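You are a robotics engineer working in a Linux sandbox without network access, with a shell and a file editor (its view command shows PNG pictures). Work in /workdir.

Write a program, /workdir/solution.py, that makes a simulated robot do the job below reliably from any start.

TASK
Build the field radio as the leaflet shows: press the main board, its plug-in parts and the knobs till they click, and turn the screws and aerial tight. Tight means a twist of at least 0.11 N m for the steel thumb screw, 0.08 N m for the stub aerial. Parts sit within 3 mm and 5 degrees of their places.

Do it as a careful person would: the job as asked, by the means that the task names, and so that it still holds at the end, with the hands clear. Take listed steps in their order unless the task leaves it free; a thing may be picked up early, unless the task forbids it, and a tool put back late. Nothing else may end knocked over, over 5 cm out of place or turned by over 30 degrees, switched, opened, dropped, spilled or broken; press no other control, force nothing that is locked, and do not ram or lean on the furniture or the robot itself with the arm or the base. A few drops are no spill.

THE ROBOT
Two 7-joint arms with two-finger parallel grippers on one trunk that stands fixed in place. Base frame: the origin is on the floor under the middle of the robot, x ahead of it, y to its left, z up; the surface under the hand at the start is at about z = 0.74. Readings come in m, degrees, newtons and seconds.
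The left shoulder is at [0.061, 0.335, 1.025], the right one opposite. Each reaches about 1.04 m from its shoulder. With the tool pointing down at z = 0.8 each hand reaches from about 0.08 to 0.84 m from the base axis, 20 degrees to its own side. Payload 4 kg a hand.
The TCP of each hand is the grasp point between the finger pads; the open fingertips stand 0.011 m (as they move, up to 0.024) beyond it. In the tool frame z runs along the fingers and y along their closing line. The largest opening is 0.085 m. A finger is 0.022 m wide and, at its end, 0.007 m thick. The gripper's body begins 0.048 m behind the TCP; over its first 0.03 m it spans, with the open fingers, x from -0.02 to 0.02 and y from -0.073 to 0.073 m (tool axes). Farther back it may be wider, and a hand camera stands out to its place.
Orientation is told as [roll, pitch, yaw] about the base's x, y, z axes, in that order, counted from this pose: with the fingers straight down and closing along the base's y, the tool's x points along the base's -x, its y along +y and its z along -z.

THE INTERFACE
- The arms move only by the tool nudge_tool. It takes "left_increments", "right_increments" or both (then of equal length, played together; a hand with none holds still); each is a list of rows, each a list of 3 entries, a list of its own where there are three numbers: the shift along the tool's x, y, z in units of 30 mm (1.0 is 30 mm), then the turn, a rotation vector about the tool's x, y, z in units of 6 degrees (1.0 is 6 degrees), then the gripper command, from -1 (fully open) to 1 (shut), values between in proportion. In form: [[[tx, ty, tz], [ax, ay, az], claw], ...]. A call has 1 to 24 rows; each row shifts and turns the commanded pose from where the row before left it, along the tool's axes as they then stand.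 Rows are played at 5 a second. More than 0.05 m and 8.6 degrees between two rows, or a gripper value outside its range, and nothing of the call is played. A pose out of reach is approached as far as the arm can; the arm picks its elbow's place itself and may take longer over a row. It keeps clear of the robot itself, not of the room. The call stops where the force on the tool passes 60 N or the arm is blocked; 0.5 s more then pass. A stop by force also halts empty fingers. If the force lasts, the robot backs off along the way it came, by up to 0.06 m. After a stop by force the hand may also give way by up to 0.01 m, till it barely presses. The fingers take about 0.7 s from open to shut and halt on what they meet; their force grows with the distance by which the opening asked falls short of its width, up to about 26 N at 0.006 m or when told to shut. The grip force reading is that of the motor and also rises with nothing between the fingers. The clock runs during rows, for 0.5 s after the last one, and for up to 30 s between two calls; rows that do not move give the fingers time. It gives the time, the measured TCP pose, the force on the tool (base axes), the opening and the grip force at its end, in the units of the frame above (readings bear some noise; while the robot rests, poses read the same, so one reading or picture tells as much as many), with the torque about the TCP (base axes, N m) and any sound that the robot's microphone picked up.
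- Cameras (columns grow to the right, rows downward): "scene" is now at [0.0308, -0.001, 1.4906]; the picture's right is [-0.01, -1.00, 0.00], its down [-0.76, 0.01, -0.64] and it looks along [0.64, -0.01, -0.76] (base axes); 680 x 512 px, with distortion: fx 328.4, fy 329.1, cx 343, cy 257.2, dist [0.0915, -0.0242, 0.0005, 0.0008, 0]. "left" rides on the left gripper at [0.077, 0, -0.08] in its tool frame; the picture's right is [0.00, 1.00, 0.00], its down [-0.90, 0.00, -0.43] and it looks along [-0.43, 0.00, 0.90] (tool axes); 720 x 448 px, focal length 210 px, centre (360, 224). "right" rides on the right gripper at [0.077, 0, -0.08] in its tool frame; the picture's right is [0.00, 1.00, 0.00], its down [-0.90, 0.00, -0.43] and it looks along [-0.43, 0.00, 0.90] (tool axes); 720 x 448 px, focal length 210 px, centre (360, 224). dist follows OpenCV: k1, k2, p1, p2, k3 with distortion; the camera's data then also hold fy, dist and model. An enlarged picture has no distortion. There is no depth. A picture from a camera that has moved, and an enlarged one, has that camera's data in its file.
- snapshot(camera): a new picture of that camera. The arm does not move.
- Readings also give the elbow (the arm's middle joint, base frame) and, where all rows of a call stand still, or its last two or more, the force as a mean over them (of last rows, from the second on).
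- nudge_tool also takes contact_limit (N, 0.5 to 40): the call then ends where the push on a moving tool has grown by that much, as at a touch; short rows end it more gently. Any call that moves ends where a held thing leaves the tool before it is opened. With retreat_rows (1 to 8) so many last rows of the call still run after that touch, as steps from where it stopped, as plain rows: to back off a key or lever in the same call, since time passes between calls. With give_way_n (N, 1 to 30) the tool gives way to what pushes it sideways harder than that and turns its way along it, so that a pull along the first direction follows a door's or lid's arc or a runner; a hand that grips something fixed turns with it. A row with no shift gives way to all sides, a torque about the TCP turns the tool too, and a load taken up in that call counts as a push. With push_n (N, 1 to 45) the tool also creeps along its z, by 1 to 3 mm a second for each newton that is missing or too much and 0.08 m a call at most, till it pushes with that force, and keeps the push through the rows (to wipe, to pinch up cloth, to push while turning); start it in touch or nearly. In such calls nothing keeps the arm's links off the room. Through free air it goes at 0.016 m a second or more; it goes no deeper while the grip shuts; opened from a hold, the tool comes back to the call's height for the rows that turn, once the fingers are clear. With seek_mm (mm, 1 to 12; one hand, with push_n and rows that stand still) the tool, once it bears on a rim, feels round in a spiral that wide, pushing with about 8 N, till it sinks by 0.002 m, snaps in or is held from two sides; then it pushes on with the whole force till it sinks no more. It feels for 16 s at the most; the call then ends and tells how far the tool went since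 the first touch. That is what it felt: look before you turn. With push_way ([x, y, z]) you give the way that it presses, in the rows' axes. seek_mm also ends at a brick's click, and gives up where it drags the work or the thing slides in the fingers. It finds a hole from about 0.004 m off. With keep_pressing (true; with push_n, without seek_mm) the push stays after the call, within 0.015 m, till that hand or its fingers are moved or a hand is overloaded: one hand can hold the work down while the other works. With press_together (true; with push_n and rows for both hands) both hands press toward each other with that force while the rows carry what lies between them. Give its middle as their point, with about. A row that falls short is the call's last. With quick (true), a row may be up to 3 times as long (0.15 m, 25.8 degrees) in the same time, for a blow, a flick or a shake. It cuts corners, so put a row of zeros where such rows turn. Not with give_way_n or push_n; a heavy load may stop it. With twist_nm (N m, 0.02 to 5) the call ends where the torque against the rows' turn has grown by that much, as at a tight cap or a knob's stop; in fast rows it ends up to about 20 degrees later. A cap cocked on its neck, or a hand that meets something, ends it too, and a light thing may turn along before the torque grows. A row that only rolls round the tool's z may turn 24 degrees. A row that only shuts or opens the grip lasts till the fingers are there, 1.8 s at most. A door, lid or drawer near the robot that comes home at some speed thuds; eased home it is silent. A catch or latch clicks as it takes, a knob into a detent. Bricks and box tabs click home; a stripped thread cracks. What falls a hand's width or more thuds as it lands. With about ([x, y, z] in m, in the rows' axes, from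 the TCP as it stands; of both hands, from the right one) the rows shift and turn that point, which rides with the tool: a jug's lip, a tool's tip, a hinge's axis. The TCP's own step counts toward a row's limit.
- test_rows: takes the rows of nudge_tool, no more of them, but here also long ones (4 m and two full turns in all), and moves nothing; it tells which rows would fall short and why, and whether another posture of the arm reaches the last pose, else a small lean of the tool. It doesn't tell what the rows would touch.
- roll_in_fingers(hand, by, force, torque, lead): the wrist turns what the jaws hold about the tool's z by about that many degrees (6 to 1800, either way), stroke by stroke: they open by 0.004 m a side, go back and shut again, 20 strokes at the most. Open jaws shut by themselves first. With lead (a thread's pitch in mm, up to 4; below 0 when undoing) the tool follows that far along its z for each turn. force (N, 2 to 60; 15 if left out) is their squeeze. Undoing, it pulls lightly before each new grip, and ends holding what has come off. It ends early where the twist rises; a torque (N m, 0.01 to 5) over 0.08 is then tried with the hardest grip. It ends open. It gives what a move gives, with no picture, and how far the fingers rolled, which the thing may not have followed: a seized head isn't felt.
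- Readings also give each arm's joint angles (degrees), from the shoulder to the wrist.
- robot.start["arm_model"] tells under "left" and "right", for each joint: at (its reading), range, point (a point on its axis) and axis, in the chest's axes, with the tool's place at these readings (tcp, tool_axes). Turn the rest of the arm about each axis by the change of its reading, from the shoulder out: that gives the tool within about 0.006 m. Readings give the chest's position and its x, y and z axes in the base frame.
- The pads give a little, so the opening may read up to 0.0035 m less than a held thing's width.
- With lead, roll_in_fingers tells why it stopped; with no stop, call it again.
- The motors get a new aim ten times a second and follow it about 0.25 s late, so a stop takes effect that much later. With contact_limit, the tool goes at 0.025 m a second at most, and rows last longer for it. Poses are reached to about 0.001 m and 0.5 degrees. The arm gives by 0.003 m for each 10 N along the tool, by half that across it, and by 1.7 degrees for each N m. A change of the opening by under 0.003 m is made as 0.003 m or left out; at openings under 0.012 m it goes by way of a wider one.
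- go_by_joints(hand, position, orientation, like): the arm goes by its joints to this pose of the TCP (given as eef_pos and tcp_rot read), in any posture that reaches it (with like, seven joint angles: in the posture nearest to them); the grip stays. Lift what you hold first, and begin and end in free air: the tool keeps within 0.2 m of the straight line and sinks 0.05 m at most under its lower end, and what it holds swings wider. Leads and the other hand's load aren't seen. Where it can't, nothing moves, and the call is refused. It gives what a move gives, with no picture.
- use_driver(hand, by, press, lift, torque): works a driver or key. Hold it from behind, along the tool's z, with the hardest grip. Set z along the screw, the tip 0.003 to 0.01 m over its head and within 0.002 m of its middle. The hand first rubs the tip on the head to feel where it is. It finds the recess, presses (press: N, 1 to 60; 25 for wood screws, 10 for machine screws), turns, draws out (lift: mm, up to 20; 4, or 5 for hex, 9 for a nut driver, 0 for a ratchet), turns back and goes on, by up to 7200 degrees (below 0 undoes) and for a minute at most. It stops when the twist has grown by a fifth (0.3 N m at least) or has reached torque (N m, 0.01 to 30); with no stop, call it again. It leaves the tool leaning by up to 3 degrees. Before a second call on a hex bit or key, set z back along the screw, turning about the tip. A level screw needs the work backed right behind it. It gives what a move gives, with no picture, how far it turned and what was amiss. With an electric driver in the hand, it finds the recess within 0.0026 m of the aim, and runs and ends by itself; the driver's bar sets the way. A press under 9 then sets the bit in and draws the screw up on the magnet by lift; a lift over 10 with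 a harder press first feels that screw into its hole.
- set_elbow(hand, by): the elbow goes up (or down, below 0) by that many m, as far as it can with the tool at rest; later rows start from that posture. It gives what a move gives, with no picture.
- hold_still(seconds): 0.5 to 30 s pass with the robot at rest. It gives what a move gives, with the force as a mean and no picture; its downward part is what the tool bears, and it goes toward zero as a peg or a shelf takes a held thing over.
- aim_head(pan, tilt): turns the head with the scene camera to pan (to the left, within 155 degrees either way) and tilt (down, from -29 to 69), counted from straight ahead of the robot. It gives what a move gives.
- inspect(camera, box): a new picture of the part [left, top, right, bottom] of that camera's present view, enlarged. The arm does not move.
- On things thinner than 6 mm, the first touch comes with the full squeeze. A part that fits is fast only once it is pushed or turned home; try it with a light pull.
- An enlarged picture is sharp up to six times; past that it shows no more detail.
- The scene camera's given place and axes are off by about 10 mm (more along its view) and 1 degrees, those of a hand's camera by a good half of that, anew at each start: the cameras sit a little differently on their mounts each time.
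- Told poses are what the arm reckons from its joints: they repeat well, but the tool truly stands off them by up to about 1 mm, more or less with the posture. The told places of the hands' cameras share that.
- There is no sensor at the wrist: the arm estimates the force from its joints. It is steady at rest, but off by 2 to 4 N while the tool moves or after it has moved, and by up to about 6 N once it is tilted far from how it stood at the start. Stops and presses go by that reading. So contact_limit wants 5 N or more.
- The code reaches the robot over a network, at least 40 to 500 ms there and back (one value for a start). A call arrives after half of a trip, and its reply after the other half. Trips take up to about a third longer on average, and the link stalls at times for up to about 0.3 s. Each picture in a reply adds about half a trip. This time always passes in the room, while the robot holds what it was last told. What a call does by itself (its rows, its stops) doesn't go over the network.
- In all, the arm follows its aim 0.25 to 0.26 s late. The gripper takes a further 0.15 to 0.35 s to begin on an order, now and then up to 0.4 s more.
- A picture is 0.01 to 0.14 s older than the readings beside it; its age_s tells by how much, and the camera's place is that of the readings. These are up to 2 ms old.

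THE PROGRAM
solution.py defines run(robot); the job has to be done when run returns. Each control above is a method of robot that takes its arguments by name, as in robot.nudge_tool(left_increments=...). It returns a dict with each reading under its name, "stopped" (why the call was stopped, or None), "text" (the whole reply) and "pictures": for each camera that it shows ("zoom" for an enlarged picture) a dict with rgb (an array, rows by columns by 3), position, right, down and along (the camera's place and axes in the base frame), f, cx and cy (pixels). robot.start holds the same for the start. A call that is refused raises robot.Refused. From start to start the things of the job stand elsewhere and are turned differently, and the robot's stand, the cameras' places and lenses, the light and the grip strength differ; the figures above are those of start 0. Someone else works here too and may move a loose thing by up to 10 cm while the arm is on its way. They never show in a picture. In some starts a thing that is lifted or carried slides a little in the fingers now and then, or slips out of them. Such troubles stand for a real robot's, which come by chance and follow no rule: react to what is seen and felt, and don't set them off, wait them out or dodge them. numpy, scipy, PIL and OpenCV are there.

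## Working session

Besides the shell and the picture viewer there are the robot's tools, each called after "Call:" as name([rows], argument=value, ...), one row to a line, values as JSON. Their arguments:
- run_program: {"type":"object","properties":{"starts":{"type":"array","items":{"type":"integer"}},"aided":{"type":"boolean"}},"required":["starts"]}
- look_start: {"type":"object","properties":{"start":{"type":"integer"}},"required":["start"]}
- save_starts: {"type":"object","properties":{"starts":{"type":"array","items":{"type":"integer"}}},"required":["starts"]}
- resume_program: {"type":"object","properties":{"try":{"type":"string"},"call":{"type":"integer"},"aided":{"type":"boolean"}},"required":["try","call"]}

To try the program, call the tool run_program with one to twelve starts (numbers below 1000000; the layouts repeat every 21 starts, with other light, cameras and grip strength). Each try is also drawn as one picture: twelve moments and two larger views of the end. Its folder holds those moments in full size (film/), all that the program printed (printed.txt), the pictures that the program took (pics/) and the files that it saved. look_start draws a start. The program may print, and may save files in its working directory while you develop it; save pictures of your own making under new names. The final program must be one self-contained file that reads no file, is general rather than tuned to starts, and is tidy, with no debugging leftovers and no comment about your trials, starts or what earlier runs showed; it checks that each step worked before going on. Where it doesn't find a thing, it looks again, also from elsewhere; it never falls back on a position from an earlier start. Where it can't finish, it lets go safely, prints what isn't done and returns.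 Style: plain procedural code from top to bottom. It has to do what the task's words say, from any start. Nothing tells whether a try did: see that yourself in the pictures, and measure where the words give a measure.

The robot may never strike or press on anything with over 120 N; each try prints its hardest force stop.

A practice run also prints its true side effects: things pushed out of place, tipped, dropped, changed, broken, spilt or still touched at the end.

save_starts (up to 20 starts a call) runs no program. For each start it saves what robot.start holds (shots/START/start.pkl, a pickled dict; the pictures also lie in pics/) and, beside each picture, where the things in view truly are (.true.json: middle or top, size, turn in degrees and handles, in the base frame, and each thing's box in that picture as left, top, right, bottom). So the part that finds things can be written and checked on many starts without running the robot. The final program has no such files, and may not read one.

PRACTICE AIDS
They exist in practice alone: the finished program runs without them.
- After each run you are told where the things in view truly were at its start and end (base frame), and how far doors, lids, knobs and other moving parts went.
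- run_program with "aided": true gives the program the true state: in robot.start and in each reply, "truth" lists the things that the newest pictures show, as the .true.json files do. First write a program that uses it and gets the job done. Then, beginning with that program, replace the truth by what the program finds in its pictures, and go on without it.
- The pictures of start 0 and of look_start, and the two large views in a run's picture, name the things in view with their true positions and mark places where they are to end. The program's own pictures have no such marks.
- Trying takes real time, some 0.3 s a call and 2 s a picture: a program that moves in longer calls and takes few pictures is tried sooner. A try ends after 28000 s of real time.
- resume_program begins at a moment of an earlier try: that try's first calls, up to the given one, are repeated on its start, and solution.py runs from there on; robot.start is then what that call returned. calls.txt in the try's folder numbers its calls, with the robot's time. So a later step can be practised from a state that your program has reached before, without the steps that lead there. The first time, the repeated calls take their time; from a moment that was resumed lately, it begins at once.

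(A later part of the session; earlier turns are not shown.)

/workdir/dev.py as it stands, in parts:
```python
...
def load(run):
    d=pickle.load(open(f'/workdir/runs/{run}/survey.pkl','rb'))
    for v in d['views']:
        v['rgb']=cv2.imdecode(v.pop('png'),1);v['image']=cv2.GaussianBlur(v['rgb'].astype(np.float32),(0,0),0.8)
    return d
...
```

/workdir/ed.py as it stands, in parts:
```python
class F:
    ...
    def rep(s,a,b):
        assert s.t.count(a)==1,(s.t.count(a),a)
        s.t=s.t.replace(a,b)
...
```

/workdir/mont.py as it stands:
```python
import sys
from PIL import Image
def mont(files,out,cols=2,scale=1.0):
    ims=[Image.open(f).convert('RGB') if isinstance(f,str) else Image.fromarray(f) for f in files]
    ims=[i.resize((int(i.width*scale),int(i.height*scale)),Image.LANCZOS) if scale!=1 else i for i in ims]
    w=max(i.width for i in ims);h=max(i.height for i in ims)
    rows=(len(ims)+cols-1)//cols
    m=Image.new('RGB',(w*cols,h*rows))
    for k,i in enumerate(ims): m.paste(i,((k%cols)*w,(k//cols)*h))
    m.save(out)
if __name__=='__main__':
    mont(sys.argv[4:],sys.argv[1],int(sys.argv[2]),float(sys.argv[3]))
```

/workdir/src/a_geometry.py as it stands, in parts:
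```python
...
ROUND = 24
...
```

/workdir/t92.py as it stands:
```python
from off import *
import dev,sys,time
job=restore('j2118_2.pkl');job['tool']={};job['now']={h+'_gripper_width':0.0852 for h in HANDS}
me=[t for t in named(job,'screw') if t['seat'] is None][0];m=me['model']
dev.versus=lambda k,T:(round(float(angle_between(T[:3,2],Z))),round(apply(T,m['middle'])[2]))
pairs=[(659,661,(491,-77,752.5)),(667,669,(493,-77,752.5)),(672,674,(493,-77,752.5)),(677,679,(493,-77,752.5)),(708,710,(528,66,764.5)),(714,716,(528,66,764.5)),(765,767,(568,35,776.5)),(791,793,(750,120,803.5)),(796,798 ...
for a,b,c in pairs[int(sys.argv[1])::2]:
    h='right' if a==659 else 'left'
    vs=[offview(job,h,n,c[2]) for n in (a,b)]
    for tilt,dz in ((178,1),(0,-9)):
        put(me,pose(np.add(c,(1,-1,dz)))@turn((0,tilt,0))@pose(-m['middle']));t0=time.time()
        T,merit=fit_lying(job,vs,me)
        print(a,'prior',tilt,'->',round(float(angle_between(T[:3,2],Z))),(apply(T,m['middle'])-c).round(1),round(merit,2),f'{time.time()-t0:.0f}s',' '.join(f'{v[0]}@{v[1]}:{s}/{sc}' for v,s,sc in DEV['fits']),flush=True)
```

```bash
cd /workdir && cat src/c_fit.py; sed -n 295,325p src/h_job.py
```

```text
# ---------------------------------------------------------------- fitting models to pictures

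def project(view, points):
    p = apply(inverse(view['pose']), points)
    return view['centre'] + view['f'] * p[..., :2] / np.maximum(p[..., 2:], 1)


def in_picture(view, uv, margin=0):
    h, w = view['image'].shape[:2]
    return (uv[..., 0] >= margin) & (uv[..., 0] < w - 1 - margin) & (uv[..., 1] >= margin) & (uv[..., 1] < h - 1 - margin)


def shown(view, uv):
    """Which of these pixels lie in the picture and are not masked."""
    result = in_picture(view, uv, 4)
    result[result] = view['mask'][tuple(uv[result].round().astype(int).T[::-1])] == 0
    return result


def match_edges(view, m, T, reach):
    """For the model's visible edge points, the likeliest edge in the picture within reach (mm) across them."""
    i = np.flatnonzero(visible_edges(m, apply(inverse(T), view['pose'][:3, 3])))
    points = apply(T, m['edges'][i, 0])
    uv = project(view, points)
    seen = shown(view, uv)
    for screen, place in view.get('screens', ()):
        seen[seen] = ~hidden_by(screen, apply(inverse(place), points[seen]), apply(inverse(place), view['pose'][:3, 3]))
    i, points, uv = i[seen], points[seen], uv[seen]
    if not len(i):
        return None
    scale = view['f'] / np.linalg.norm(points - view['pose'][:3, 3], axis=1).mean()
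    along = project(view, points + 0.1 * m['edges'][i, 1] @ T[:3, :3].T) - uv
    length = np.linalg.norm(along, axis=1) / (0.1 * scale)
    along = unit(along)
    normal = along[:, ::-1] * [1, -1]
    reach = max(reach * scale, 2.0)
    steps = np.arange(-int(reach) - 2, int(reach) + 3)
    grid = uv[:, None, None] + steps[:, None, None] * normal[:, None, None] + np.array([-1.5, 0, 1.5])[:, None] * along[:, None, None]
    grid = grid.reshape(len(i), -1, 2).astype(np.float32)
    strips = cv2.remap(view['image'], grid[..., 0], grid[..., 1], cv2.INTER_LINEAR, borderMode=cv2.BORDER_REPLICATE)
    strips = strips.reshape(len(i), len(steps), 3, 3)
    profile = strips.mean(2)
    across = np.linalg.norm(profile[:, 2:] - profile[:, :-2], axis=2) / 2
    sideways = np.linalg.norm(strips[:, 1:-1, 2] - strips[:, 1:-1, 0], axis=2) / 3
    contrast = (across - sideways).clip(0) / (profile[:, 1:-1].mean(2) + 30)
    left, mid, right = across[:, :-2], across[:, 1:-1], across[:, 2:]
    strength = contrast[:, 1:-1] / (contrast[:, 1:-1] + 0.04) * ((mid >= left) & (mid > right))
    k = (strength * np.exp(-0.5 * (steps[2:-2] / (0.7 * reach)) ** 2)).argmax(1)
    rows = np.arange(len(i))
    left, mid, right = left[rows, k], mid[rows, k], right[rows, k]
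    offset = steps[2:-2][k] + (0.5 * (left - right) / np.minimum(left - 2 * mid + right, -1e-6)).clip(-1, 1)
    return {'index': i, 'normal': normal, 'target': uv + normal * offset[:, None], 'scale': scale,
            'offset': offset / scale, 'length': length, 'weight': strength[rows, k] ** 2 * length}


def edge_errors(view, m, T, match):
    uv = project(view, apply(T, m['edges'][match['index'], 0]))
    return np.sum((uv - match['target']) * match['normal'], 1) / match['scale']


def refine(views, m, T, spread, reaches, axes=np.eye(3)):
    """The pose near T whose edges fit the pictures best; spread says how far it may go along and about the axes."""
    frame, prior, x = pose(apply(T, m['middle']), axes), 1 / np.square(spread), np.zeros(6)

    def moved(x):
        return frame @ step_of(x) @ inverse(frame) @ T

    def errors(x, matches):
        return np.concatenate([edge_errors(view, m, moved(x), match) for view, match in matches])

    for reach in reaches:
        matches = [(view, match) for view in views if (match := match_edges(view, m, moved(x), reach))]
        if not matches:
            break
        e = errors(x, matches)
        J = np.stack([(errors(x + d, matches) - e) / 0.01 for d in 0.01 * np.eye(6)], 1)
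        weight, dx = np.concatenate([match['weight'] for _, match in matches]), np.zeros(6)
        for width in (0.6, 0.4, 0.3, 0.25):
            w = weight / (1 + ((e + J @ dx) / (width * reach)) ** 2) ** 2 / reach ** 2
            dx = -np.linalg.solve(J.T @ (J * w[:, None]) + np.diag(prior), J.T @ (w * e) + prior * x)
        x = x + dx
    return moved(x)


def support(views, m, T, reach=0.5):
    """The share of the model's visible edges that the pictures bear out."""
    matches = [match for view in views if (match := match_edges(view, m, T, reach))]
    found = sum(np.sum(match['length'] * (match['weight'] > 0.1 * match['length'])
                       * (np.abs(match['offset']) < max(0.7 * reach, 1.2 / match['scale']))) for match in matches)
    return found / max(sum(match['length'].sum() for match in matches), 1)


def best_fit(views, m, starts, spread, reaches=(1.2, 0.8, 0.5, 0.4)):
    """Of the fits from these poses, that which the pictures bear out best."""
    return max((refine(views, m, T, spread, reaches) for T in starts), key=lambda T: support(views, m, T, 0.4))


def settle(views, m, T, spread):
    """Shakes a fit loose from edges that it has caught by mistake."""
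    jolts = np.r_[np.eye(6), -np.eye(6)] * np.minimum(spread, (1.2, 1.2, 2, 1, 1, 1))
    jolts = jolts[np.abs(jolts).max(1) > 0.35]
    for _ in range(2):
        frame = pose(apply(T, m['middle']))
        rivals = np.array([frame @ step_of(jolt) @ inverse(frame) @ T for jolt in jolts])
        fit = best_fit(views, m, [T, *rivals], spread, (0.8, 0.5, 0.4))
        T, moved = fit, gap(fit, T)[0]
        if moved < 0.3:
            break
    return T
    put(thing, tool_of(job, hand) @ held)
    job['held'][hand] = None
    update_relief(job)
    grip(job, hand, opening_of(job, hand) + TIGHT)
    rise(job, hand)


def line_up(job, hand, base, seat):
    """Holds the thing just above a seat, which is given in the frame of its base; gives the tool's pose when it is home."""
    thing, views = job['held'][hand][0], []
    m = thing['model']
    lift = 5 - clearance(padded(relief_of(job), 2), apply(base['pose'] @ seat, m['edges'][:, 0]))
    for height in (lift + 35, lift):
        travel(job, hand, shift(z=height) @ base['pose'] @ seat @ inverse(job['held'][hand][1]))
        measure_held(job, hand)
        if thing['kind'] != 'lid':
            views.append(picture(job, hand, round_about(apply(base['pose'], seat[:3, 3]), max(100, m['size'].max() + 60))))
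            measure_base(job, base, views)
    return base['pose'] @ seat @ inverse(job['held'][hand][1])


def feed_in(job, hand, home, rim):
    """Lowers the held thing into an opening whose rim would stop it that far from home; tells whether it found the way in."""
    job['click'] = False
    short = sink(job, hand, shift(z=-1) @ home, 6) - 1
    log('FEED', job['held'][hand][0]['kind'], 'short', round(short, 1), 'rim', rim, 'lean', lean_of(home).round(), 'off', (tool_of(job, hand) - home)[:2, 3].round(1)) #dev
    if rim - 1.5 < short < rim + 3:
        press(job, hand, 10, seek_mm=3)
        log('SOUGHT', 'short', round(above_by(job, hand, home), 1), 'off', (tool_of(job, hand) - home)[:2, 3].round(1)) #dev
        aside = np.linalg.norm((tool_of(job, hand) - home)[:2, 3])
        return job['click'] or aside < 5 and above_by(job, hand, home) < max(short - 1.5, rim - 0.7)
```

```bash
cd /workdir && export OMP_NUM_THREADS=1 OPENBLAS_NUM_THREADS=1 && cp -r src src_v1 && cat ed.py build.py dev.py | head -120 && python - <<'E'
from ed import F
with F('b_models') as f:
    f.rep("fold=ROUND, usual=(0, 65, 90)),","fold=ROUND, usual=(0, 65, 90, 180)),")
with F('g_plan') as f:
    f.rep("""    if kind in ('screw', 'aerial', 'knob', 'buzzer'):
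        return np.array([X, -X, Z, -Z][:{'screw': 2, 'aerial': 3}.get(kind, 4)])
""","""    if kind in ('screw', 'aerial', 'knob', 'buzzer'):
        return np.array([X, -X] + {'screw': [-Z], 'aerial': [Z]}.get(kind, [Z, -Z]))
""")
E
(python t92.py 0 > o92a.txt 2>&1 &) ; python t92.py 1 > o92b.txt 2>&1; sleep 15; cat o92a.txt o92b.txt | cut -c1-260
```

```text
class F:
    def __init__(s,name): s.p='/workdir/src/'+name+'.py'; s.t=open(s.p).read()
    def __enter__(s): return s
    def __exit__(s,*e):
        if e[0] is None: open(s.p,'w').write(s.t)
    def rep(s,a,b):
        assert s.t.count(a)==1,(s.t.count(a),a)
        s.t=s.t.replace(a,b)
    def cut(s,a,b,new):
        """replace from the start of a up to the start of b (None: the end)"""
        assert s.t.count(a)==1,(s.t.count(a),a)
        i=s.t.index(a);j=len(s.t) if b is None else s.t.index(b,i+1)
        s.t=s.t[:i]+new+s.t[j:]
    def fn(s,name,new):
        """replace a whole top-level function"""
        import re
        m=re.search(r'^def '+name+r'\(.*?(?=\n\n\n|\Z)',s.t,re.S|re.M);assert m,name
        tail='\n' if m.end()==len(s.t) else ''
        s.t=s.t[:m.start()]+new.strip('\n')+tail+s.t[m.end():] if new else s.t[:m.start()]+s.t[m.end():].lstrip('\n')
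import glob,sys,re
src=''.join(open(f).read() for f in sorted(glob.glob('/workdir/src/[a-z]_*.py')))
if len(sys.argv)>1 and sys.argv[1]=='final':
    src=''.join(l for l in src.splitlines(True) if not l.rstrip().endswith('#dev'))
else:
    src+=open('/workdir/devhooks.py').read()+''.join('\n\n'+open(f).read() for f in sys.argv[1:])
open('/workdir/solution.py','w').write(src)
compile(src,'solution.py','exec')
import glob,pickle,numpy as np,cv2
np.set_printoptions(precision=2,suppress=True,linewidth=170)
def keep(*a,**k): pass
def log(*a): print(*a)
for _f in sorted(glob.glob('/workdir/src/[a-h]_*.py')): exec(compile(open(_f).read(),_f,'exec'))
from mont import mont
def mkview(p,D=np.eye(4)):
    A=np.stack([p['right'],p['down'],p['along']],1);u,_,vt=np.linalg.svd(A)
    told=pose(np.array(p['position'])*1000,u@vt)
    return dict(told=told,pose=told@D,f=p['f'],centre=np.array([p['cx'],p['cy']])+OFF,rgb=p['rgb'],image=cv2.GaussianBlur(p['rgb'].astype(np.float32),(0,0),0.8),hand=p.get('hand'))
OFF=-0.5
def overlay(view,items,k=1,crop=None):
    im=cv2.resize(view['rgb'],None,fx=k,fy=k,interpolation=cv2.INTER_CUBIC)
    allp=[]
    for n,(m,T) in enumerate(items):
        i=visible_edges(m,apply(inverse(T),view['pose'][:3,3]))
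        uv=(project(view,apply(T,m['edges'][i,0]))+0.5)*k-0.5; allp.append(uv)
        for u,v in uv:
            if abs(u)<1e4 and abs(v)<1e4: cv2.circle(im,(int(round(u*4)),int(round(v*4))),3,[(255,0,255),(0,255,0),(255,255,0),(0,255,255)][n%4],-1,cv2.LINE_AA,2)
    if crop:
        c=(allp[0].min(0)+allp[0].max(0))/2
        im=cv2.getRectSubPix(im,(crop,crop),(float(np.clip(round(c[0]),0,im.shape[1]-1))+0.5*(crop%2==0),float(np.clip(round(c[1]),0,im.shape[0]-1))+0.5*(crop%2==0)))
    return im
def dims(obs,m,reaches=(0.8,0.5),label=None):
    """obs: list of (view,T,others). prints per-solid corrections"""
    for k,s in enumerate(m['solids']):
        for part in ('hull','hollow'):
            if s[part] is None: continue
            pts=s[part].points;lo,hi=pts.min(0),pts.max(0);c=(lo+hi)/2;sz=np.maximum(hi-lo,1e-3)
            own=(m['edge_owner']==k)
            n_out=len(edge_samples(s['hull'],m['spacing']));idx=np.flatnonzero(own)
            idx=idx[:n_out] if part=='hull' else idx[n_out:]
            x=np.zeros(7)
            def deform(x):
                mm=dict(m);e=m['edges'].copy();q=(e[idx,0]-c)/sz
                e[idx,0]+=np.c_[x[0]+q[:,0]*(x[2]+x[6]*q[:,1]),x[1]+q[:,1]*x[3],x[4]*(0.5-q[:,2])+x[5]*(0.5+q[:,2])]
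                mm['edges']=e;return mm
            ms=[match_edges(v,m,T,reaches[0],o) for v,T,o in obs]
            def err(x):
                mm=deform(x);return np.concatenate([edge_errors(v,mm,T,a)[np.isin(a['index'],idx)] for (v,T,o),a in zip(obs,ms) if a])
            w0=np.concatenate([a['weight'][np.isin(a['index'],idx)] for a in ms if a])
            if len(w0)<5: continue
            e=err(x);J=np.stack([(err(d*0.01)-e)/0.01 for d in np.eye(7)],1)
            for wd in (0.8,0.5,0.3,0.2,0.15,0.15):
                w=w0/(1+((e+J@x)/wd)**2)**2
                H=J.T@(J*w[:,None])+np.eye(7)*0.05
                x=-np.linalg.solve(H,J.T@(w*e))
            sd=0.15*np.sqrt(np.diag(np.linalg.inv(H)))
            val=[c[0]+x[0],c[1]+x[1],sz[0]+x[2],sz[1]+x[3],lo[2]+x[4],hi[2]+x[5],x[6]]
            print(f"{k:2d} {s['material']:7s}{part:7s} n={w.sum():5.0f} "+' '.join(f"{n}={v:7.2f}{'?' if d>0.15 else ' '}({dv:+.2f})" for n,v,dv,d in zip(('x','y','w','d','z0','z1','tap'),val,x,sd)))
def calib(views,objs,reaches=(6,4,3,2,1.4,1,0.7,0.5),D0=None,spreadobj=(10,10,10,3,3,3)):
    """views: list of (view,objindex); objs: list of [m,T]; one camera"""
    D0=np.eye(4) if D0 is None else D0
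    def scene(x):
        D=D0@step_of(x[:6]);Ts=[T@step_of(x[6+6*i:12+6*i]) for i,(m,T) in enumerate(objs)]
        return [(dict(v,pose=v['told']@D),objs[i][0],Ts[i],()) for v,i in views]
    x=adjust(scene,np.array([5,5,5,1,1,1]+list(spreadobj)*len(objs),float),reaches)
    return D0@step_of(x[:6]),[T@step_of(x[6+6*i:12+6*i]) for i,(m,T) in enumerate(objs)]
def six(T): return np.r_[T[:3,3],rotvec_of(T)]
def tri(obs,T=np.eye(4)):
    A=np.zeros((3,3));b=np.zeros(3)
    for v,uv in obs:
        d=unit(v['pose'][:3,:3]@np.r_[(np.array(uv)-v['centre'])/v['f'],1]);P=np.eye(3)-np.outer(d,d);A+=P;b+=P@v['pose'][:3,3]
    p=np.linalg.solve(A,b);return apply(inverse(T),p),np.array([np.linalg.norm(project(v,p)-uv) for v,uv in obs]).max()
def onplane(v,uv,z,T=np.eye(4)):
    C=inverse(T)@v['pose'];d=C[:3,:3]@np.r_[(np.array(uv)-v['centre'])/v['f'],1];return C[:3,3]+d*(z-C[2,3])/d[2]
def load(run):
    d=pickle.load(open(f'/workdir/runs/{run}/survey.pkl','rb'))
    for v in d['views']:
        v['rgb']=cv2.imdecode(v.pop('png'),1);v['image']=cv2.GaussianBlur(v['rgb'].astype(np.float32),(0,0),0.8)
    return d
def prep(d):
    cast={h:mat_tint(np.vstack([v['rgb'] for v in d['views'] if v['hand']==h and v['tag']=='start'])) for h in('left','right')}
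    for v in d['views']:
        ray=v['pose'][:3,:3]@np.r_[(np.array(v['rgb'].shape[1::-1])/2-v['centre'])/v['f'],1]
        v['scale']=v['f']/((760-v['pose'][2,3])/ray[2]) if v['tag']!='pads' else v['f']/110
        v['cast']=cast[v['hand']];v['around']=surroundings(v['rgb'],v['scale']);remask(v)
    return d
def remask(v):
    v['mask']=np.zeros(v['rgb'].shape[:2],np.uint8);blank(v,pad_solids(v['opening'])+finger_solids(v['opening']),v['tool'],v['f']/50)
import os
RUNS=['010_start0']+sorted([os.path.basename(os.path.dirname(f)) for f in glob.glob('/workdir/runs/011_*/survey.pkl')],key=lambda r:int(r[9:]))+['010_start2','010_start11']
NAMES={'battery':'battery','lid':'lid','board':'main board','tuner':'tuner','processor':'processor','display':'display','crystal':'crystal','buzzer':'buzzer','shield':'shield','screw':'screw','knob':'knob','aerial':'aerial'}
def loadcal(r):
    d=load(r);cal=pickle.load(open('/workdir/cal.pkl','rb'))[r]
    for v in d['views']: v['pose']=v['told']@cal[v['hand']][0]
    prep(d)
    d['case']={h:cal[h][1] for h in cal}
    d['things']=[(k,np.array(t['centre'])*1000,t) for t in d['truth'] for k,n in NAMES.items() if n in t['name']]
    return d
def crop(v,m,T,size=60,px=200,draw=True):
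    c=project(v,apply(T,m['middle']));k=px/(size*v['f']/np.linalg.norm(apply(T,m['middle'])-v['pose'][:3,3]))
    M=np.array([[k,0,px/2-k*c[0]],[0,k,px/2-k*c[1]]]);im=cv2.warpAffine(v['rgb'],M,(px,px),flags=cv2.INTER_CUBIC)
659 prior 178 -> 180 [ 0.1 -0.3  0.7] 1.13 2s 179@753:0.77/85 179@753:0.77/92 180@753:0.76/85 180@753:0.74/83 180@753:0.77/90 180@753:0.77/89 180@753:0.76/91 90@751:0.21/37 180@753:0.78/81
659 prior 0 -> 180 [ 0.1 -0.3  0.7] 1.13 3s 3@743:0.23/37 179@753:0.77/92 90@751:0.25/17 90@751:0.25/13 180@753:0.77/90 180@753:0.77/89 180@753:0.76/91 90@751:0.21/37 180@753:0.78/81
672 prior 178 -> 180 [ 0.9  0.1 -0.3] 1.3 2s 180@752:0.8/132 180@752:0.81/134 180@752:0.79/131 180@752:0.79/135 180@752:0.8/134 180@752:0.8/128
672 prior 0 -> 180 [ 0.9  0.1 -0.3] 1.3 2s 1@745:0.47/94 180@752:0.81/134 90@751:0.14/-2 90@750:0.17/-3 180@752:0.8/134 180@752:0.8/128
708 prior 178 -> 180 [ 0.3 -0.5  0.4] 1.36 2s 180@765:0.86/131 180@765:0.87/132 180@765:0.85/132 180@765:0.84/132 180@765:0.87/130 180@765:0.86/134 180@765:0.86/125
708 prior 0 -> 180 [ 0.3 -0.5  0.4] 1.36 3s 6@751:0.82/115 180@765:0.87/132 90@763:0.22/18 90@763:0.19/34 180@765:0.87/130 180@765:0.86/134 180@765:0.86/125
765 prior 178 -> 179 [0.1 0.7 0.2] 1.34 3s 180@777:0.85/116 179@777:0.84/123 180@765:0.35/58 180@765:0.36/57 180@765:0.35/63 180@765:0.41/91 180@766:0.39/92 90@763:0.3/76 90@763:0.31/69
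765 prior 0 -> 179 [0.1 0.7 0.2] 1.34 3s 2@762:0.85/109 179@777:0.84/123 2@764:0.73/110 2@764:0.73/110 180@765:0.35/63 180@765:0.41/91 180@766:0.39/92 90@763:0.3/76 90@763:0.31/69
796 prior 178 -> 179 [ 0.2  0.5 -0.2] 1.06 2s 176@805:0.41/90 179@803:0.7/89 180@766:0.26/-5 180@765:0.25/-1 180@765:0.16/-5 180@765:0.5/4 90@763:0.55/3 180@765:0.09/0 90@763:0.21/-1
796 prior 0 -> 179 [ 0.2  0.5 -0.2] 1.06 2s 2@797:0.24/18 179@803:0.7/89 90@762:0.16/-7 90@763:0.15/-11 180@765:0.16/-5 180@765:0.5/4 90@763:0.55/3 180@765:0.09/0 90@763:0.21/-1
808 prior 178 -> 179 [1.2 2.  1.9] 1.24 4s 180@805:0.71/89 179@805:0.79/112 180@766:0.03/-123 180@765:0.04/-124 180@765:0.04/-125 90@763:0.13/-51 90@763:0.14/-56 90@763:0.12/-61 90@763:0.11/-56
808 prior 0 -> 179 [1.2 2.  1.9] 1.24 3s 1@794:0.19/49 179@805:0.79/112 90@763:0.03/-113 90@763:0.04/-109 180@765:0.04/-125 90@763:0.13/-51 90@763:0.14/-56 90@763:0.12/-61 90@763:0.11/-56
667 prior 178 -> 180 [ 0.5  0.4 -0.1] 1.35 3s 180@752:0.86/118 180@752:0.86/124 180@752:0.87/120 180@752:0.86/120 180@752:0.86/124 180@752:0.86/122 180@752:0.85/126
667 prior 0 -> 180 [ 0.5  0.4 -0.1] 1.35 2s 2@744:0.27/52 180@752:0.86/124 90@750:0.17/26 90@751:0.19/9 180@752:0.86/124 180@752:0.86/122 180@752:0.85/126
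677 prior 178 -> 180 [ 0.7  0.3 -0.2] 1.32 2s 180@752:0.83/118 180@752:0.84/123 180@752:0.83/117 180@752:0.83/118 180@752:0.83/123 180@752:0.84/120 180@752:0.85/114
677 prior 0 -> 180 [ 0.7  0.3 -0.2] 1.32 3s 4@743:0.43/74 180@752:0.84/123 90@751:0.23/18 90@752:0.19/32 180@752:0.83/123 180@752:0.84/120 180@752:0.85/114
714 prior 178 -> 180 [ 0.3 -0.3 -0.3] 1.32 3s 179@764:0.83/126 180@764:0.84/127 180@764:0.83/127 180@764:0.82/127 180@764:0.83/124 180@764:0.81/129 180@764:0.83/122
714 prior 0 -> 180 [ 0.3 -0.4 -0.1] 1.31 3s 1@750:0.82/112 180@764:0.84/127 90@763:0.19/21 90@763:0.2/26 180@764:0.83/124 180@764:0.81/129 180@764:0.83/122
791 prior 178 -> 179 [ 0.5 -0.  -0.9] 1.35 3s 179@803:0.85/134 179@802:0.84/131 180@765:0.24/-71 180@765:0.21/-74 180@765:0.19/-65 90@763:0.33/28 90@763:0.31/16 180@765:0.29/12 90@763:0.3/11
791 prior 0 -> 179 [ 0.5 -0.  -1.1] 1.34 4s 5@794:0.44/81 179@802:0.84/131 90@763:0.18/-12 90@763:0.28/-62 180@765:0.19/-65 90@763:0.33/28 90@763:0.31/16 180@765:0.29/12 90@763:0.3/11
801 prior 178 -> 179 [ 0.5 -0.2 -2. ] 1.24 3s 179@802:0.74/130 179@801:0.74/144 180@765:0.15/-49 180@765:0.15/-44 180@765:0.16/-49 180@764:0.21/28 90@764:0.18/29 90@763:0.16/20 90@762:0.2/5
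801 prior 0 -> 179 [ 0.5 -0.2 -2. ] 1.24 3s 4@791:0.63/104 179@801:0.74/144 90@763:0.15/-13 90@762:0.23/-42 180@765:0.16/-49 180@764:0.21/28 90@764:0.18/29 90@763:0.16/20 90@762:0.2/5
```

```bash
cd /workdir && for r in 023_start26 023_start28; do grep -n "located" runs/$r/printed.txt | tail -8; done; grep -n "unlikely" src/*.py; cat t86.py; cat t71.py; ls runs | tail -40 | tr '\n' ' '; grep -h "located tuner" runs/02[3-5]_start{2,23,44}/printed.txt 2>/dev/null
```

```text
src/f_scene.py:102:def unlikely(job, kind, T):
src/f_scene.py:169:                if score > least * CLEAR[kind] and missing(job, kind) and not unlikely(job, kind, T):
from dev import *
import sys,time,dev,re
for run in sys.argv[1:]:
    d=loadk(glob.glob(f'runs/{run}/k/*_survey_*')[0])
    job=restore(sorted(glob.glob(f'runs/{run}/ck/*'))[0]); job['things']=[t for t in job['things'] if t['kind']=='case']
    truth=[]
    for f in sorted(glob.glob(f'runs/{run}/k/*'))[:9]:
        if int(os.path.basename(f)[:4])<=int(os.path.basename(glob.glob(f'runs/{run}/k/*_survey_*')[0])[:4]): truth+=pickle.load(open(f,'rb'))['truth']
    views=[v for v in d['views'] if v['f']>215]
    L=[];dev.log=lambda *a:L.append(a);t0=time.time()
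    locate(job,views,[(0.6, 4, False), (0.45, 8, False), (0.3, 8, False)])
    bad=[]
    for a in L:
        if 'holder' in a[1] or a[1] in ('bar','lid','aerial'): continue
        e=min([np.linalg.norm(1000*np.array(t['centre'])-a[3]) for t in truth if a[1] in t['name'] and 'centre' in t],default=-1)
        if e>7: bad.append((a[1],round(a[2]/CLEAR[a[1]],2),a[3].tolist(),round(e)))
    print(run,'knobs',[round(a[2]) for a in L if a[1]=='knob'],'missing',[k for k in SIGNS if missing(job,k)],'bad',bad,flush=True)
from dev import *
import time,sys
run,n=sys.argv[1],sys.argv[2]
for f in sorted(glob.glob(f'runs/{run}/k/*'))[5:]:
    if os.path.basename(f)[:4] not in n.split(','): continue
    d=loadk(f);t=time.time()
    if 'search' in f:
        job=revive(d['state'])
        passes=[(0.6, 4, False), (0.45, 8, False), (0.55, 10, True)]
        locate(job,d['views'],passes)
        print(f,[(k,round(s),versus(k,T)) for T,s,k in job['dbg'] if T is not None],time.time()-t)
    else:
        k=int(os.path.basename(f)[:4]);job=restore(max(c for c in glob.glob(f'runs/{run}/ck/*') if int(os.path.basename(c)[:4])<k))
        th=min([x for x in named(job,d['kind']) if x['pose'] is not None],key=lambda x:gap(x['pose'],d['before'])[0]);put(th,d['before'])
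        T,merit=fit_lying(job,d['views'],th);print(f,merit,versus(d['kind'],T),time.time()-t)
        put(th,T);update_relief(job);plan_for(job,th,free_seats(job,d['kind']))
019_start32 019_start33 020_start24 020_start27 020_start28 020_start35 020_start36 020_start37 020_start38 020_start40 021_start28 022_start28 023_start22 023_start26 023_start27 023_start28 023_start30 023_start34 023_start37 023_start60 025_start42 025_start44 025_start46 025_start50 025_start52 025_start53 025_start54 025_start56 026_start20 026_start2101 026_start2105 026_start2110 027_start2103 027_start2107 027_start2112 027_start2114 027_start2116 027_start2118 027_start2119 027_start2123 
```

```bash
cd /workdir && cat t93.py; cat t90.py | head -30; cat t91.py | head -30; cat runs/027_start2118/printed.txt; cat src/e_robot.py | sed -n 1,355p
```

```text
from dev import *
import sys
for run in sorted(glob.glob('runs/02[0-5]_start*')):
    cks=sorted(glob.glob(f'{run}/ck/*'))
    if not cks or int(os.path.basename(cks[0])[:4])>100: continue
    try: job=restore(cks[0])
    except Exception as e: continue
    tall=job['ground']>TABLE+100
    d=cv2.distanceTransform(np.uint8(~tall),cv2.DIST_L2,3)
    r=sorted((round(float(d[cells_of(apply(t['pose'],t['model']['faces'][:,0]))].min())),t['kind'],middle_of(t).round().tolist()) for t in standing(job))
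    print(run[5:],int(run.split('start')[1])%21,r[:2])
from off import *
job,views=offsurvey(*S2118)
pickle.dump(state_of(job) if DEV.setdefault('calls',0)==0 else None,open('j2118_0.pkl','wb'))
locate(job,views,[(0.6, 4, False), (0.45, 8, False), (0.3, 8, False)])
pickle.dump(state_of(job),open('j2118_1.pkl','wb'))
from off import *
import dev,sys
job=restore('j2118_1.pkl');job['tool']={};job['now']={h+'_gripper_width':0.0852 for h in HANDS}
case=case_of(job)
for t in job['things']:
    if t['kind'] in SEATS and t['kind'] not in('knob','aerial','screw'): seat_in(job,t,SEATS[t['kind']][0])
ss=sorted(named(job,'screw'),key=lambda t:t['pose'][2,2]);me=ss[0]
for t,s in zip(ss[1:],[0,2,3]): seat_in(job,t,SEATS['screw'][s])
pickle.dump(state_of(job),open('j2118_2.pkl','wb'))
m=me['model'];ims=[]
pairs=[(659,661,(493,-77,752.5)),(667,669,(493,-77,752.5)),(672,674,(493,-77,752.5)),(677,679,(493,-77,752.5)),(708,710,(525,70,764.5)),(714,716,(525,70,764.5)),(765,767,(565,35,776.5)),(791,793,(750,120,803.5)),(796,798,(750,120,803.5)),(801,803,(750,120,803.5)),(808,810,(750,120,803.5))]
for a,b,c in pairs[int(sys.argv[1])::2]:
    for h in HANDS:
        vs=[offview(job,h,n,c[2]) for n in (a,b)]
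        if a in(708,714):
            c=tri([(v,np.array(v['rgb'].shape[1::-1])/2) for v in vs])[0]*(1,1,0)+(0,0,764.5)
        T,s=polish(vs,m,best_of(vs,m,(pose(c)@turn((0,180,0))@pose(-m['middle']))[None],grid(span(12,1),span(12,1),span(3,1.5)),0.8,4,2),(2,2,2,1,1,1))
        print(a,h,round(s),round(support(vs,m,T),2),apply(T,m['middle']).round(1),round(float(angle_between(T[:3,2],Z))),flush=True)
Trouble: the board slipped out of the fingers.
Trouble: the screw slipped out of the fingers.
Trouble: the screw did not go in.
Trouble: the screw is not in its place.
Trouble: the fingers missed the screw.
Trouble: the screw is not to be seen.
Trouble: the screw is not where it was.
Trouble: the screw is not to be seen.
Trouble: the screw is not where it was.
Trouble: the screw is not to be seen.
Trouble: the screw is not where it was.
Trouble: the screw is not to be seen.
Trouble: the screw is not where it was.
Trouble: the screw is not to be seen.
Trouble: the screw is not where it was.
Trouble: the screw is not to be seen.
Trouble: the screw is not where it was.
Trouble: the screw is not to be seen.
Trouble: the screw is not where it was.
Trouble: the screw is not to be seen.
Trouble: the screw is not where it was.
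Trouble: the screw is not to be seen.
Trouble: the screw is not where it was.
Trouble: the screw is not to be seen.
Trouble: the screw is not where it was.
Trouble: the screw is not to be seen.
Trouble: the screw is not where it was.
Trouble: the screw is not to be seen.
Trouble: the screw is not where it was.
Trouble: the screw is not to be seen.
Trouble: the screw is not where it was.
Trouble: the screw is not to be seen.
Trouble: the screw is not where it was.
Trouble: the screw is not to be seen.
Trouble: the screw is not where it was.
Trouble: the screw is not to be seen.
Trouble: the screw is not where it was.
Trouble: the screw is not to be seen.
Not done: screw, knob, aerial.


# ---------------------------------------------------------------- the arms

HANDS = ('left', 'right')
DOWN = turn((0, 180, 0))
SIDE = {'left': 1, 'right': -1}
SHOULDER = {'left': np.array([60, 330, 1025]), 'right': np.array([60, -330, 1025])}
UPPER_ARM, FOREARM, WRIST = 420.8, 314.3, 309.5
REACH, ROLL = 730, 152
PARKED = {'left': np.array([400, 520, 1020]), 'right': np.array([400, -520, 1020])}
MOUNT = shift(77, 0, -80) @ turn((0, -25.48, 0)) @ spin(90)


class Trouble(Exception):
    """A step did not work out; it may be tried again."""


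def call(job, name, **arguments):
    try:
        reply = getattr(job['robot'], name)(**arguments)
    except job['robot'].Refused as refusal:
        raise Trouble(f'{name} was refused: {refusal}') from None
    trace(job, name, arguments, reply) #dev
    for sound in re.findall('snap|click|pop', reply['text'].partition('heard:')[2].partition('\n')[0]):
        job['click'] = sound != 'pop'
    if 'left_eef_pos' in reply:
        take_readings(job, reply)
    return reply


def take_readings(job, reply):
    job['now'] = reply
    for hand in HANDS:
        axes = Rotation.from_euler('xyz', reply[f'{hand}_tcp_rot'], degrees=True).as_matrix()
        job['tool'][hand] = pose(1000 * np.array(reply[f'{hand}_eef_pos']), axes) @ DOWN


def tool_of(job, hand):
    return job['tool'][hand]


def joints_of(job, hand):
    return job['now'][f'{hand}_joint angles']


def opening_of(job, hand):
    return 1000 * job['now'][f'{hand}_gripper_width']


def lean_of(T):
    """How far the tool is tilted from pointing down."""
    return angle_between(T[..., :3, 2], -Z)


def arm_of(hand, T):
    """From the shoulder to the middle of the wrist."""
    return T[..., :3, 3] - WRIST * T[..., :3, 2] - SHOULDER[hand]


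def forearm_of(hand, T):
    """With the elbow up: the way the forearm points, and the way its underside faces."""
    arm = arm_of(hand, T)
    length = np.linalg.norm(arm, axis=-1, keepdims=True)
    slope = np.arccos(np.clip((length ** 2 + FOREARM ** 2 - UPPER_ARM ** 2) / (2 * length * FOREARM), -1, 1))
    ahead = unit(arm)
    up = unit(Z - ahead * ahead[..., 2:])
    return np.cos(slope) * ahead - np.sin(slope) * up, -np.sin(slope) * ahead - np.cos(slope) * up


def roll_of(hand, T):
    """About what the last joint reads at a tool pose."""
    forearm = forearm_of(hand, T)[0]
    across, along = np.sum(forearm * T[..., :3, 1], -1), np.sum(forearm * T[..., :3, 0], -1)
    return -SIDE[hand] * np.degrees(np.arctan2(across, along))


def in_reach(hand, T, spare=0.0):
    """Whether the arm gets to a pose without overstretching and without its wrist flipping over."""
    arm, (forearm, underside), pointing = arm_of(hand, T), forearm_of(hand, T), T[..., :3, 2]
    return ((np.linalg.norm(arm, axis=-1) < REACH - spare) & (arm[..., 0] > 150) & (np.abs(roll_of(hand, T)) < ROLL)
            & (angle_between(forearm, pointing) < 108) & (angle_between(underside, pointing) < 76))


def drawn_in(hand, T):
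    """Poses moved toward the shoulder where they are out of reach."""
    arm = arm_of(hand, T)
    excess = np.linalg.norm(arm[..., :2], axis=-1) - np.sqrt(REACH ** 2 - arm[..., 2] ** 2)
    return pose(-unit(arm * (1, 1, 0)) * excess.clip(0)[..., None]) @ T


def straight(A, B, step=48.0, angle=8.4):
    """Evenly spaced poses from A (left out) to B."""
    distance, turned = gap(A, B)
    count = max(1, int(np.ceil(max(distance / step, turned / angle))))
    s = np.arange(1, count + 1)[:, None] / count
    return pose(A[:3, 3] + s * (B[:3, 3] - A[:3, 3]), (A @ turn(s * rotvec_of(inverse(A) @ B)))[:, :3, :3])


def rows_of(job, hand, path):
    poses = np.concatenate([[tool_of(job, hand)], path])
    steps = inverse(poses[:-1]) @ poses[1:]
    return [[(move / 30).tolist(), (rotvec / 6).tolist(), job['claw'][hand]]
            for move, rotvec in zip(steps[:, :3, 3], rotvec_of(steps))]


def check_hold(job, hand):
    if job['held'][hand] and ('left the tool' in str(job['now']['stopped']) or opening_of(job, hand) < 3):
        (thing, held), job['held'][hand] = job['held'][hand], None
        lose(thing, apply(tool_of(job, hand) @ held, thing['model']['middle']))
        raise Trouble(f"the {thing['kind']} slipped out of the fingers")


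def play(job, hand, path, **options):
    rows = rows_of(job, hand, path)
    for i in range(0, len(rows), 24):
        reply = call(job, 'nudge_tool', **{f'{hand}_increments': rows[i:i + 24]}, **options)
        check_hold(job, hand)
        if reply['stopped']:
            break
    return reply


def move(job, hand, B, step=48.0, **options):
    return play(job, hand, straight(tool_of(job, hand), B, step), **options)


def stay(job, hand, rows=1, **options):
    return play(job, hand, [tool_of(job, hand)] * rows, **options)


def set_claw(job, hand, opening):
    job['claw'][hand] = float(np.clip(1 - opening / 42.5, -1, 1))


def grip(job, hand, opening):
    set_claw(job, hand, opening)
    return stay(job, hand)


def feasible(job, hand, path):
    picks = np.unique(np.linspace(0, len(path) - 1, 24).round().astype(int))
    return 'every row' in call(job, 'test_rows', **{f'{hand}_increments': rows_of(job, hand, path[picks])})['text']


def passage(hand, A, B, tilts, yaws):
    """A way from A to B that moves the wrist in a line; the tool comes upright on it as far as it must for the wrist not to flip over."""
    s = np.linspace(0, 1, 61)[:, None]
    wrists = (1 - s) * apply(A, -WRIST * Z) + s * apply(B, -WRIST * Z)
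    for power in (1, 1.5, 2.5, 5):
        axes = (turn((1 - s) ** power * tilts[0] + s ** power * tilts[1]) @ spin(np.linspace(*yaws, len(s))) @ DOWN)[:, :3, :3]
        way = pose(np.c_[(wrists + WRIST * axes[:, :, 2])[:, :2], (1 - s) * A[2, 3] + s * B[2, 3]], axes)
        slack = angle_between(forearm_of(hand, way)[1], axes[:, :, 2])
        if slack.max() <= max(78, slack[0], slack[-1]):
            break
    return way


def passages(job, hand, A, B):
    """Ways from A to B, one for each sense of turning; the likelier comes first."""
    tilts = [rotvec_of(swing(-Z, T[:3, 2])) for T in (A, B)]
    first, last = (rotvec_of(turn(-tilt) @ T @ DOWN)[2] for tilt, T in zip(tilts, (A, B)))
    short = wrapped(last - first)
    ways = [passage(hand, A, B, tilts, (first, first + sweep)) for sweep in (short, short - np.copysign(360, short))]
    rolls = [np.unwrap(roll_of(hand, way), period=360) for way in ways]
    return [ways[i] for i in np.argsort([abs(roll[-1] - roll[0] + joints_of(job, hand)[6]) for roll in rolls])]


def headroom(job, hand, tools):
    """How far the hand and its load stay above everything at these poses."""
    points = np.vstack([p[::3] for p in gripper_points(round(max(opening_of(job, hand), 42.5 * (1 - job['claw'][hand]))))])
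    if job['held'][hand]:
        thing, held = job['held'][hand]
        points = np.vstack([points, apply(held, thing['model']['edges'][::5, 0])])
    return clearance(job['padded relief'], apply(tools, points))


def lifted_clear(job, hand, way):
    """A way raised so that the hand and its load pass over everything."""
    heights = way[:, 2, 3] + np.maximum(0, 15 - headroom(job, hand, way))
    heights = np.minimum(np.maximum.accumulate(heights), np.maximum.accumulate(heights[::-1])[::-1])
    raised = way.copy()
    raised[:, 2, 3] = heights
    return np.concatenate([straight(way[0], raised[0], 4), raised[1:], straight(raised[-1], way[-1], 4)])


def paced(A, path):
    """As few poses of a path as the limits of a row allow."""
    poses = np.concatenate([[A], path])
    distance, angle = gap(poses[:-1], poses[1:])
    bends = angle_between(*(np.diff(poses[i:len(poses) - 1 + i, :3, 3], axis=0) + 1e-6 for i in (0, 1)))
    corners = np.r_[(bends > 35) & (np.minimum(distance[:-1], distance[1:]) > 1), True]
    kept, last = [], A
    for i, T in enumerate(path):
        if corners[i] or np.any(np.greater(gap(last, path[i + 1]), (48, 8.4))):
            kept.extend(straight(last, T))
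            last = T
    return np.array(kept)


def travel(job, hand, B):
    """Takes the tool to a pose, over whatever lies between."""
    B = drawn_in(hand, B)
    for _ in range(3):
        A = tool_of(job, hand)
        for way in passages(job, hand, A, B) * (joints_of(job, hand)[5] > 0):
            path = paced(A, drawn_in(hand, lifted_clear(job, hand, way)))
            if len(path) < 4 or feasible(job, hand, path):
                play(job, hand, path)
                break
        else:
            change_posture(job, hand, B)
        if np.all(np.less(gap(tool_of(job, hand), B), (15, 3))):
            return raise_elbow(job, hand)
    job['beyond'][hand].append(B)
    raise Trouble(f'the {hand} arm did not get where it should')


def raise_elbow(job, hand):
    T = tool_of(job, hand)
    sag = (apply(T, -WRIST * Z) - FOREARM * forearm_of(hand, T)[0])[2] - 1000 * job['now'][f'{hand}_elbow'][2]
    if sag > 30:
        call(job, 'set_elbow', hand=hand, by=float(sag - 10) / 1000)
        check_hold(job, hand)


def change_posture(job, hand, B):
    """Goes by the joints, well above the bench, where rows alone cannot; a flipped wrist is turned back while it is nearly straight."""
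    A, B = drawn_in(hand, np.array([shift(z=max(0, 1270 - apply(T, -WRIST * Z)[2])) @ T for T in (tool_of(job, hand), B)]))
    move(job, hand, A)
    like = [*job['robot'].start[f'{hand}_joint angles'][:6], float(roll_of(hand, B))]
    if joints_of(job, hand)[5] <= 0:
        wrist = apply(A, -WRIST * Z)
        bend = rotvec_of(swing(A[:3, 2], unit(wrist - 1000 * np.array(job['now'][f'{hand}_elbow']))))
        play(job, hand, about(turn(np.linspace(0, 1, 16)[1:, None] * (bend - 10 * unit(bend))), wrist) @ A)
        A = tool_of(job, hand)
        B = about(swing(A[:3, 2], unit(forearm_of(hand, A)[0] + 0.35 * forearm_of(hand, A)[1])), wrist) @ A
        like = [*joints_of(job, hand)[:4], 0, 20, float(roll_of(hand, B))]
    call(job, 'go_by_joints', hand=hand, position=(B[:3, 3] / 1000).tolist(), like=like,
         orientation=Rotation.from_matrix((B @ DOWN)[:3, :3]).as_euler('xyz', degrees=True).tolist())
    check_hold(job, hand)


def park(job, hand):
    if np.linalg.norm(tool_of(job, hand)[:3, 3] - PARKED[hand]) > 30:
        poses = pose(PARKED[hand]) @ spin(np.arange(0, 360, 10)) @ DOWN
        travel(job, hand, poses[np.abs(roll_of(hand, poses) - np.clip(joints_of(job, hand)[6], -90, 90)).argmin()])


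def take_turn(job, hand):
    """Gets the other arm out of the way."""
    park(job, HANDS[1 - HANDS.index(hand)])


# ---------------------------------------------------------------- the hand cameras

def camera_pose(picture):
    u, _, vt = np.linalg.svd(np.stack([picture['right'], picture['down'], picture['along']], 1))
    return pose(1000 * np.array(picture['position']), u @ vt)


def told_mount(tool, camera):
    """Where on the hand a camera is told to be; that may be a little farther along its view than the usual place."""
    ahead = (camera - tool @ MOUNT)[2, 3] / camera[2, 2]
    return MOUNT @ shift(z=ahead * (abs(ahead) > 1.5))


def wide_view(job, hand, T):
    """The geometry of the hand camera's whole picture with the tool at T."""
    lens = job['lens'][hand]
    return {'pose': T @ MOUNT @ lens['error'], 'f': lens['f'], 'centre': lens['centre']}


def view_of(job, hand, shot, point):
    """A picture of what lies round a point, made ready for searching and fitting.

    The camera's told place gives the tool's pose more steadily than a move's reply does, but for a constant offset.
    """
    lens = job['lens'][hand]
    tool = camera_pose(shot) @ inverse(lens['told mount'])
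    lens['offsets'].append(tool[:3, 3] - tool_of(job, hand)[:3, 3])
    job['tool'][hand] = tool = pose(-np.median(lens['offsets'], axis=0)) @ tool
    view = {'hand': hand, 'tool': tool, 'pose': tool @ MOUNT @ lens['error'], 'f': shot['f'], 'cast': lens['cast'],
            'centre': np.array([shot['cx'], shot['cy']]) - 0.5, 'rgb': shot['rgb'], 'opening': opening_of(job, hand),
            'image': cv2.GaussianBlur(shot['rgb'].astype(np.float32), (0, 0), 0.8), 'load': job['held'][hand]}
    view['scale'] = scale_at(view, point)
    view['around'] = surroundings(view['rgb'], view['scale'])
    mask_fingers(view)
    return view


def mask_fingers(view):
    view['mask'] = np.zeros(view['rgb'].shape[:2], np.uint8)
    blank(view, pad_solids(view['opening']) + finger_solids(view['opening']), view['tool'], view['f'] / 120)


def picture(job, hand, points):
    """A view enlarged as far as it can be with all these points in it."""
    size = job['lens'][hand]['size']
    uv = project(wide_view(job, hand, tool_of(job, hand)), points)
    half = size / 2 * np.clip((np.ptp(uv, axis=0) / size).max(), 1 / 6, 1)
    middle = np.clip((uv.min(0) + uv.max(0)) / 2, half, size - half)
    corners = [int(c) for c in np.r_[middle - half, middle + half].round()]
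    return view_of(job, hand, call(job, 'inspect', camera=hand, box=corners)['pictures']['zoom'], points.mean(0))


TILTS = [np.zeros(3)] + [tilt * apply(spin(way), X) for tilt in (15, 30, 45, 60) for way in range(0, 360, 45)]
ATTITUDES = np.array([turn(tilt) @ spin(yaw) @ DOWN for tilt in TILTS for yaw in range(0, 360, 30)])


def look_pose(job, hand, eye, points, roll):
    """The handiest tool pose that puts the camera at the eye and shows the points ahead of the fingers, and its cost."""
    T = pose(eye - apply(ATTITUDES, MOUNT[:3, 3])) @ ATTITUDES
    seen = apply(inverse(T @ MOUNT), points)
    across, down = np.moveaxis(seen[..., :2] / np.maximum(seen[..., 2:], 1), -1, 0)
    shown = (np.abs(across).max(1) < 1.3) & (down.min(1) > -1.0) & (down.max(1) < 0.45)
    cost = np.abs(roll_of(hand, T) - roll) / 60 + lean_of(T) / 40 + 2 * np.hypot(across.mean(1), down.mean(1))
    hand_points = np.vstack([p[::3] for p in gripper_points(85)])
    for i in sorted(np.flatnonzero(shown & in_reach(hand, T, 3)), key=cost.__getitem__):
        if clearance(job['padded relief'], apply(T[i], hand_points)) > 15:
            return T[i], cost[i]
    return None, np.inf


def look(job, hand, eyes, points, roll=None):
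    """A view of the points from the best of the (eye, cost) pairs, or None where the hand gets to none."""
    roll = joints_of(job, hand)[6] if roll is None else roll
    options = [(*look_pose(job, hand, eye, points, roll), extra) for eye, extra in eyes]
    T = min(options, key=lambda option: option[1] + option[2])[0]
    if T is None:
        return None
    take_turn(job, hand)
    set_claw(job, hand, 85)
    travel(job, hand, T)
    return picture(job, hand, points)


def forget_setbacks(job):
    """Empties the lists of poses that a hand should avoid and of places where nothing could be put down."""
    job['beyond'], job['spoilt'] = {hand: [] for hand in HANDS}, []


def new_job(robot):
    job = {'robot': robot, 'tool': {}, 'claw': dict.fromkeys(HANDS, -1.0), 'held': dict.fromkeys(HANDS), 'lens': {},
           'things': [], 'at work': None, 'click': False, 'reviewed': [], 'searches': 0, 'vain searches': 0, 'mistaken': [],
           'ground': np.full(PLAN_SIZE, TABLE + 140, np.float32)}
    forget_setbacks(job)
    take_readings(job, robot.start)
    update_relief(job)
    for hand in HANDS:
        first = robot.start['pictures'][hand]
        job['lens'][hand] = {'told mount': told_mount(tool_of(job, hand), camera_pose(first)), 'error': pose(), 'offsets': [],
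                             'f': first['f'], 'centre': np.array([first['cx'], first['cy']]), 'size': np.array(first['rgb'].shape[1::-1])}
        job['lens'][hand]['cast'] = mat_tint(first['rgb'], wide_view(job, hand, tool_of(job, hand)))
    return job
```

```bash
cd /workdir && export OMP_NUM_THREADS=1 OPENBLAS_NUM_THREADS=1 && python - <<'E'
import glob,json,os
for f in sorted(glob.glob('runs/027_start2118/pics/*.json')):
    n=int(os.path.basename(f).split('_')[0])
    if 810<=n<=1010:
        d=json.load(open(f)); print(n,os.path.basename(f).split('_')[1][:-5],[round(1000*x) for x in d['position']],round(d['f']),end=' | ')
E
grep -n -m3 "" runs/027_start2118/calls.txt; sed -n 815,830p runs/027_start2118/calls.txt | cut -c1-150
```

```text
1002 zoom [536, 242, 1036] 567 | 1003 zoom [536, 242, 1037] 574 | 1006 zoom [536, 429, 1036] 570 | 1007 zoom [536, 428, 1036] 577 | 1010 zoom [537, 614, 1036] 571 | 810 zoom [756, 237, 958] 1254 | 820 zoom [536, 151, 1038] 573 | 821 zoom [536, 151, 1037] 577 | 824 zoom [537, 334, 1037] 568 | 825 zoom [537, 334, 1037] 574 | 828 zoom [750, 243, 1037] 376 | 829 zoom [750, 243, 1038] 517 | 832 zoom [725, 75, 1038] 422 | 833 zoom [725, 75, 1038] 563 | 839 zoom [534, -115, 1038] 550 | 840 zoom [534, -115, 1038] 550 | 845 zoom [536, 208, 1038] 570 | 846 zoom [536, 208, 1038] 577 | 849 zoom [536, 391, 1037] 570 | 850 zoom [536, 391, 1037] 577 | 853 zoom [536, 576, 1037] 575 | 854 zoom [536, 576, 1038] 581 | 857 zoom [537, 761, 1037] 570 | 858 zoom [536, 761, 1038] 577 | 861 zoom [751, 669, 1037] 374 | 862 zoom [751, 669, 1037] 520 | 865 zoom [749, 484, 1038] 372 | 866 zoom [749, 484, 1038] 520 | 869 zoom [750, 299, 1038] 370 | 870 zoom [750, 299, 1038] 520 | 873 zoom [746, 115, 1038] 378 | 874 zoom [746, 116, 1038] 523 | 879 zoom [532,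 -60, 1038] 547 | 880 zoom [532, -60, 1038] 548 | 883 zoom [534, -243, 1038] 548 | 884 zoom [534, -243, 1038] 547 | 888 zoom [748, -338, 1038] 363 | 889 zoom [748, -338, 1038] 498 | 892 zoom [748, -151, 1037] 360 | 893 zoom [748, -152, 1037] 497 | 898 zoom [485, -184, 840] 588 | 900 zoom [430, -158, 838] 540 | 905 zoom [533, -191, 1038] 550 | 906 zoom [533, -191, 1038] 553 | 909 zoom [534, -371, 1037] 540 | 910 zoom [534, -371, 1037] 541 | 913 zoom [748, -280, 1037] 365 | 914 zoom [748, -280, 1037] 496 | 917 zoom [738, -102, 1038] 378 | 918 zoom [738, -102, 1038] 511 | 923 zoom [537, 133, 1038] 568 | 924 zoom [537, 133, 1038] 577 | 927 zoom [537, 316, 1037] 570 | 928 zoom [537, 316, 1037] 573 | 931 zoom [536, 503, 1037] 575 | 932 zoom [536, 503, 1037] 579 | 935 zoom [536, 687, 1037] 573 | 936 zoom [536, 687, 1037] 577 | 939 zoom [716, 759, 1037] 384 | 940 zoom [716, 759, 1037] 498 | 943 zoom [751, 597, 1038] 376 | 944 zoom [751, 597, 1038] 523 | 947 zoom [750, 409, 1038] 377 | 948 zoom [750, 409, 1038] 520 | 951 zoom [750, 225, 1038] 370 | 952 zoom [750, 226, 1038] 517 | 957 zoom [533, -135, 1037] 547 | 958 zoom [533, -135, 1037] 550 | 961 zoom [533, -316, 1038] 544 | 962 zoom [533, -316, 1038] 544 | 965 zoom [748, -226, 1037] 361 | 966 zoom [748, -226, 1037] 497 | 969 zoom [716, -60, 1036] 420 | 970 zoom [716, -60, 1036] 547 | 977 zoom [406, -325, 878] 939 | 979 zoom [455, -275, 878] 724 | 984 zoom [533, -265, 1039] 550 | 985 zoom [533, -265, 1039] 553 | 988 zoom [749, -353, 1038] 362 | 989 zoom [749, -353, 1038] 495 | 992 zoom [748, -170, 1037] 362 | 993 zoom [748, -170, 1037] 497 | 998 zoom [536, 59, 1037] 571 | 999 zoom [536, 59, 1037] 581 | 1:1 4.0 s test_rows
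2:2 7.8 s nudge_tool
3:3 8.1 s test_rows
815 2117.8 s test_rows
816 2121.9 s nudge_tool
817 2122.2 s test_rows
818 2126.2 s nudge_tool
819 2126.5 s inspect
820 2127.0 s inspect
821 2127.5 s test_rows
822 2129.9 s nudge_tool
823 2130.2 s inspect
824 2130.8 s inspect
825 2131.3 s test_rows
826 2134.0 s nudge_tool
827 2134.4 s inspect
828 2134.9 s inspect
829 2135.4 s test_rows
830 2137.0 s nudge_tool
```

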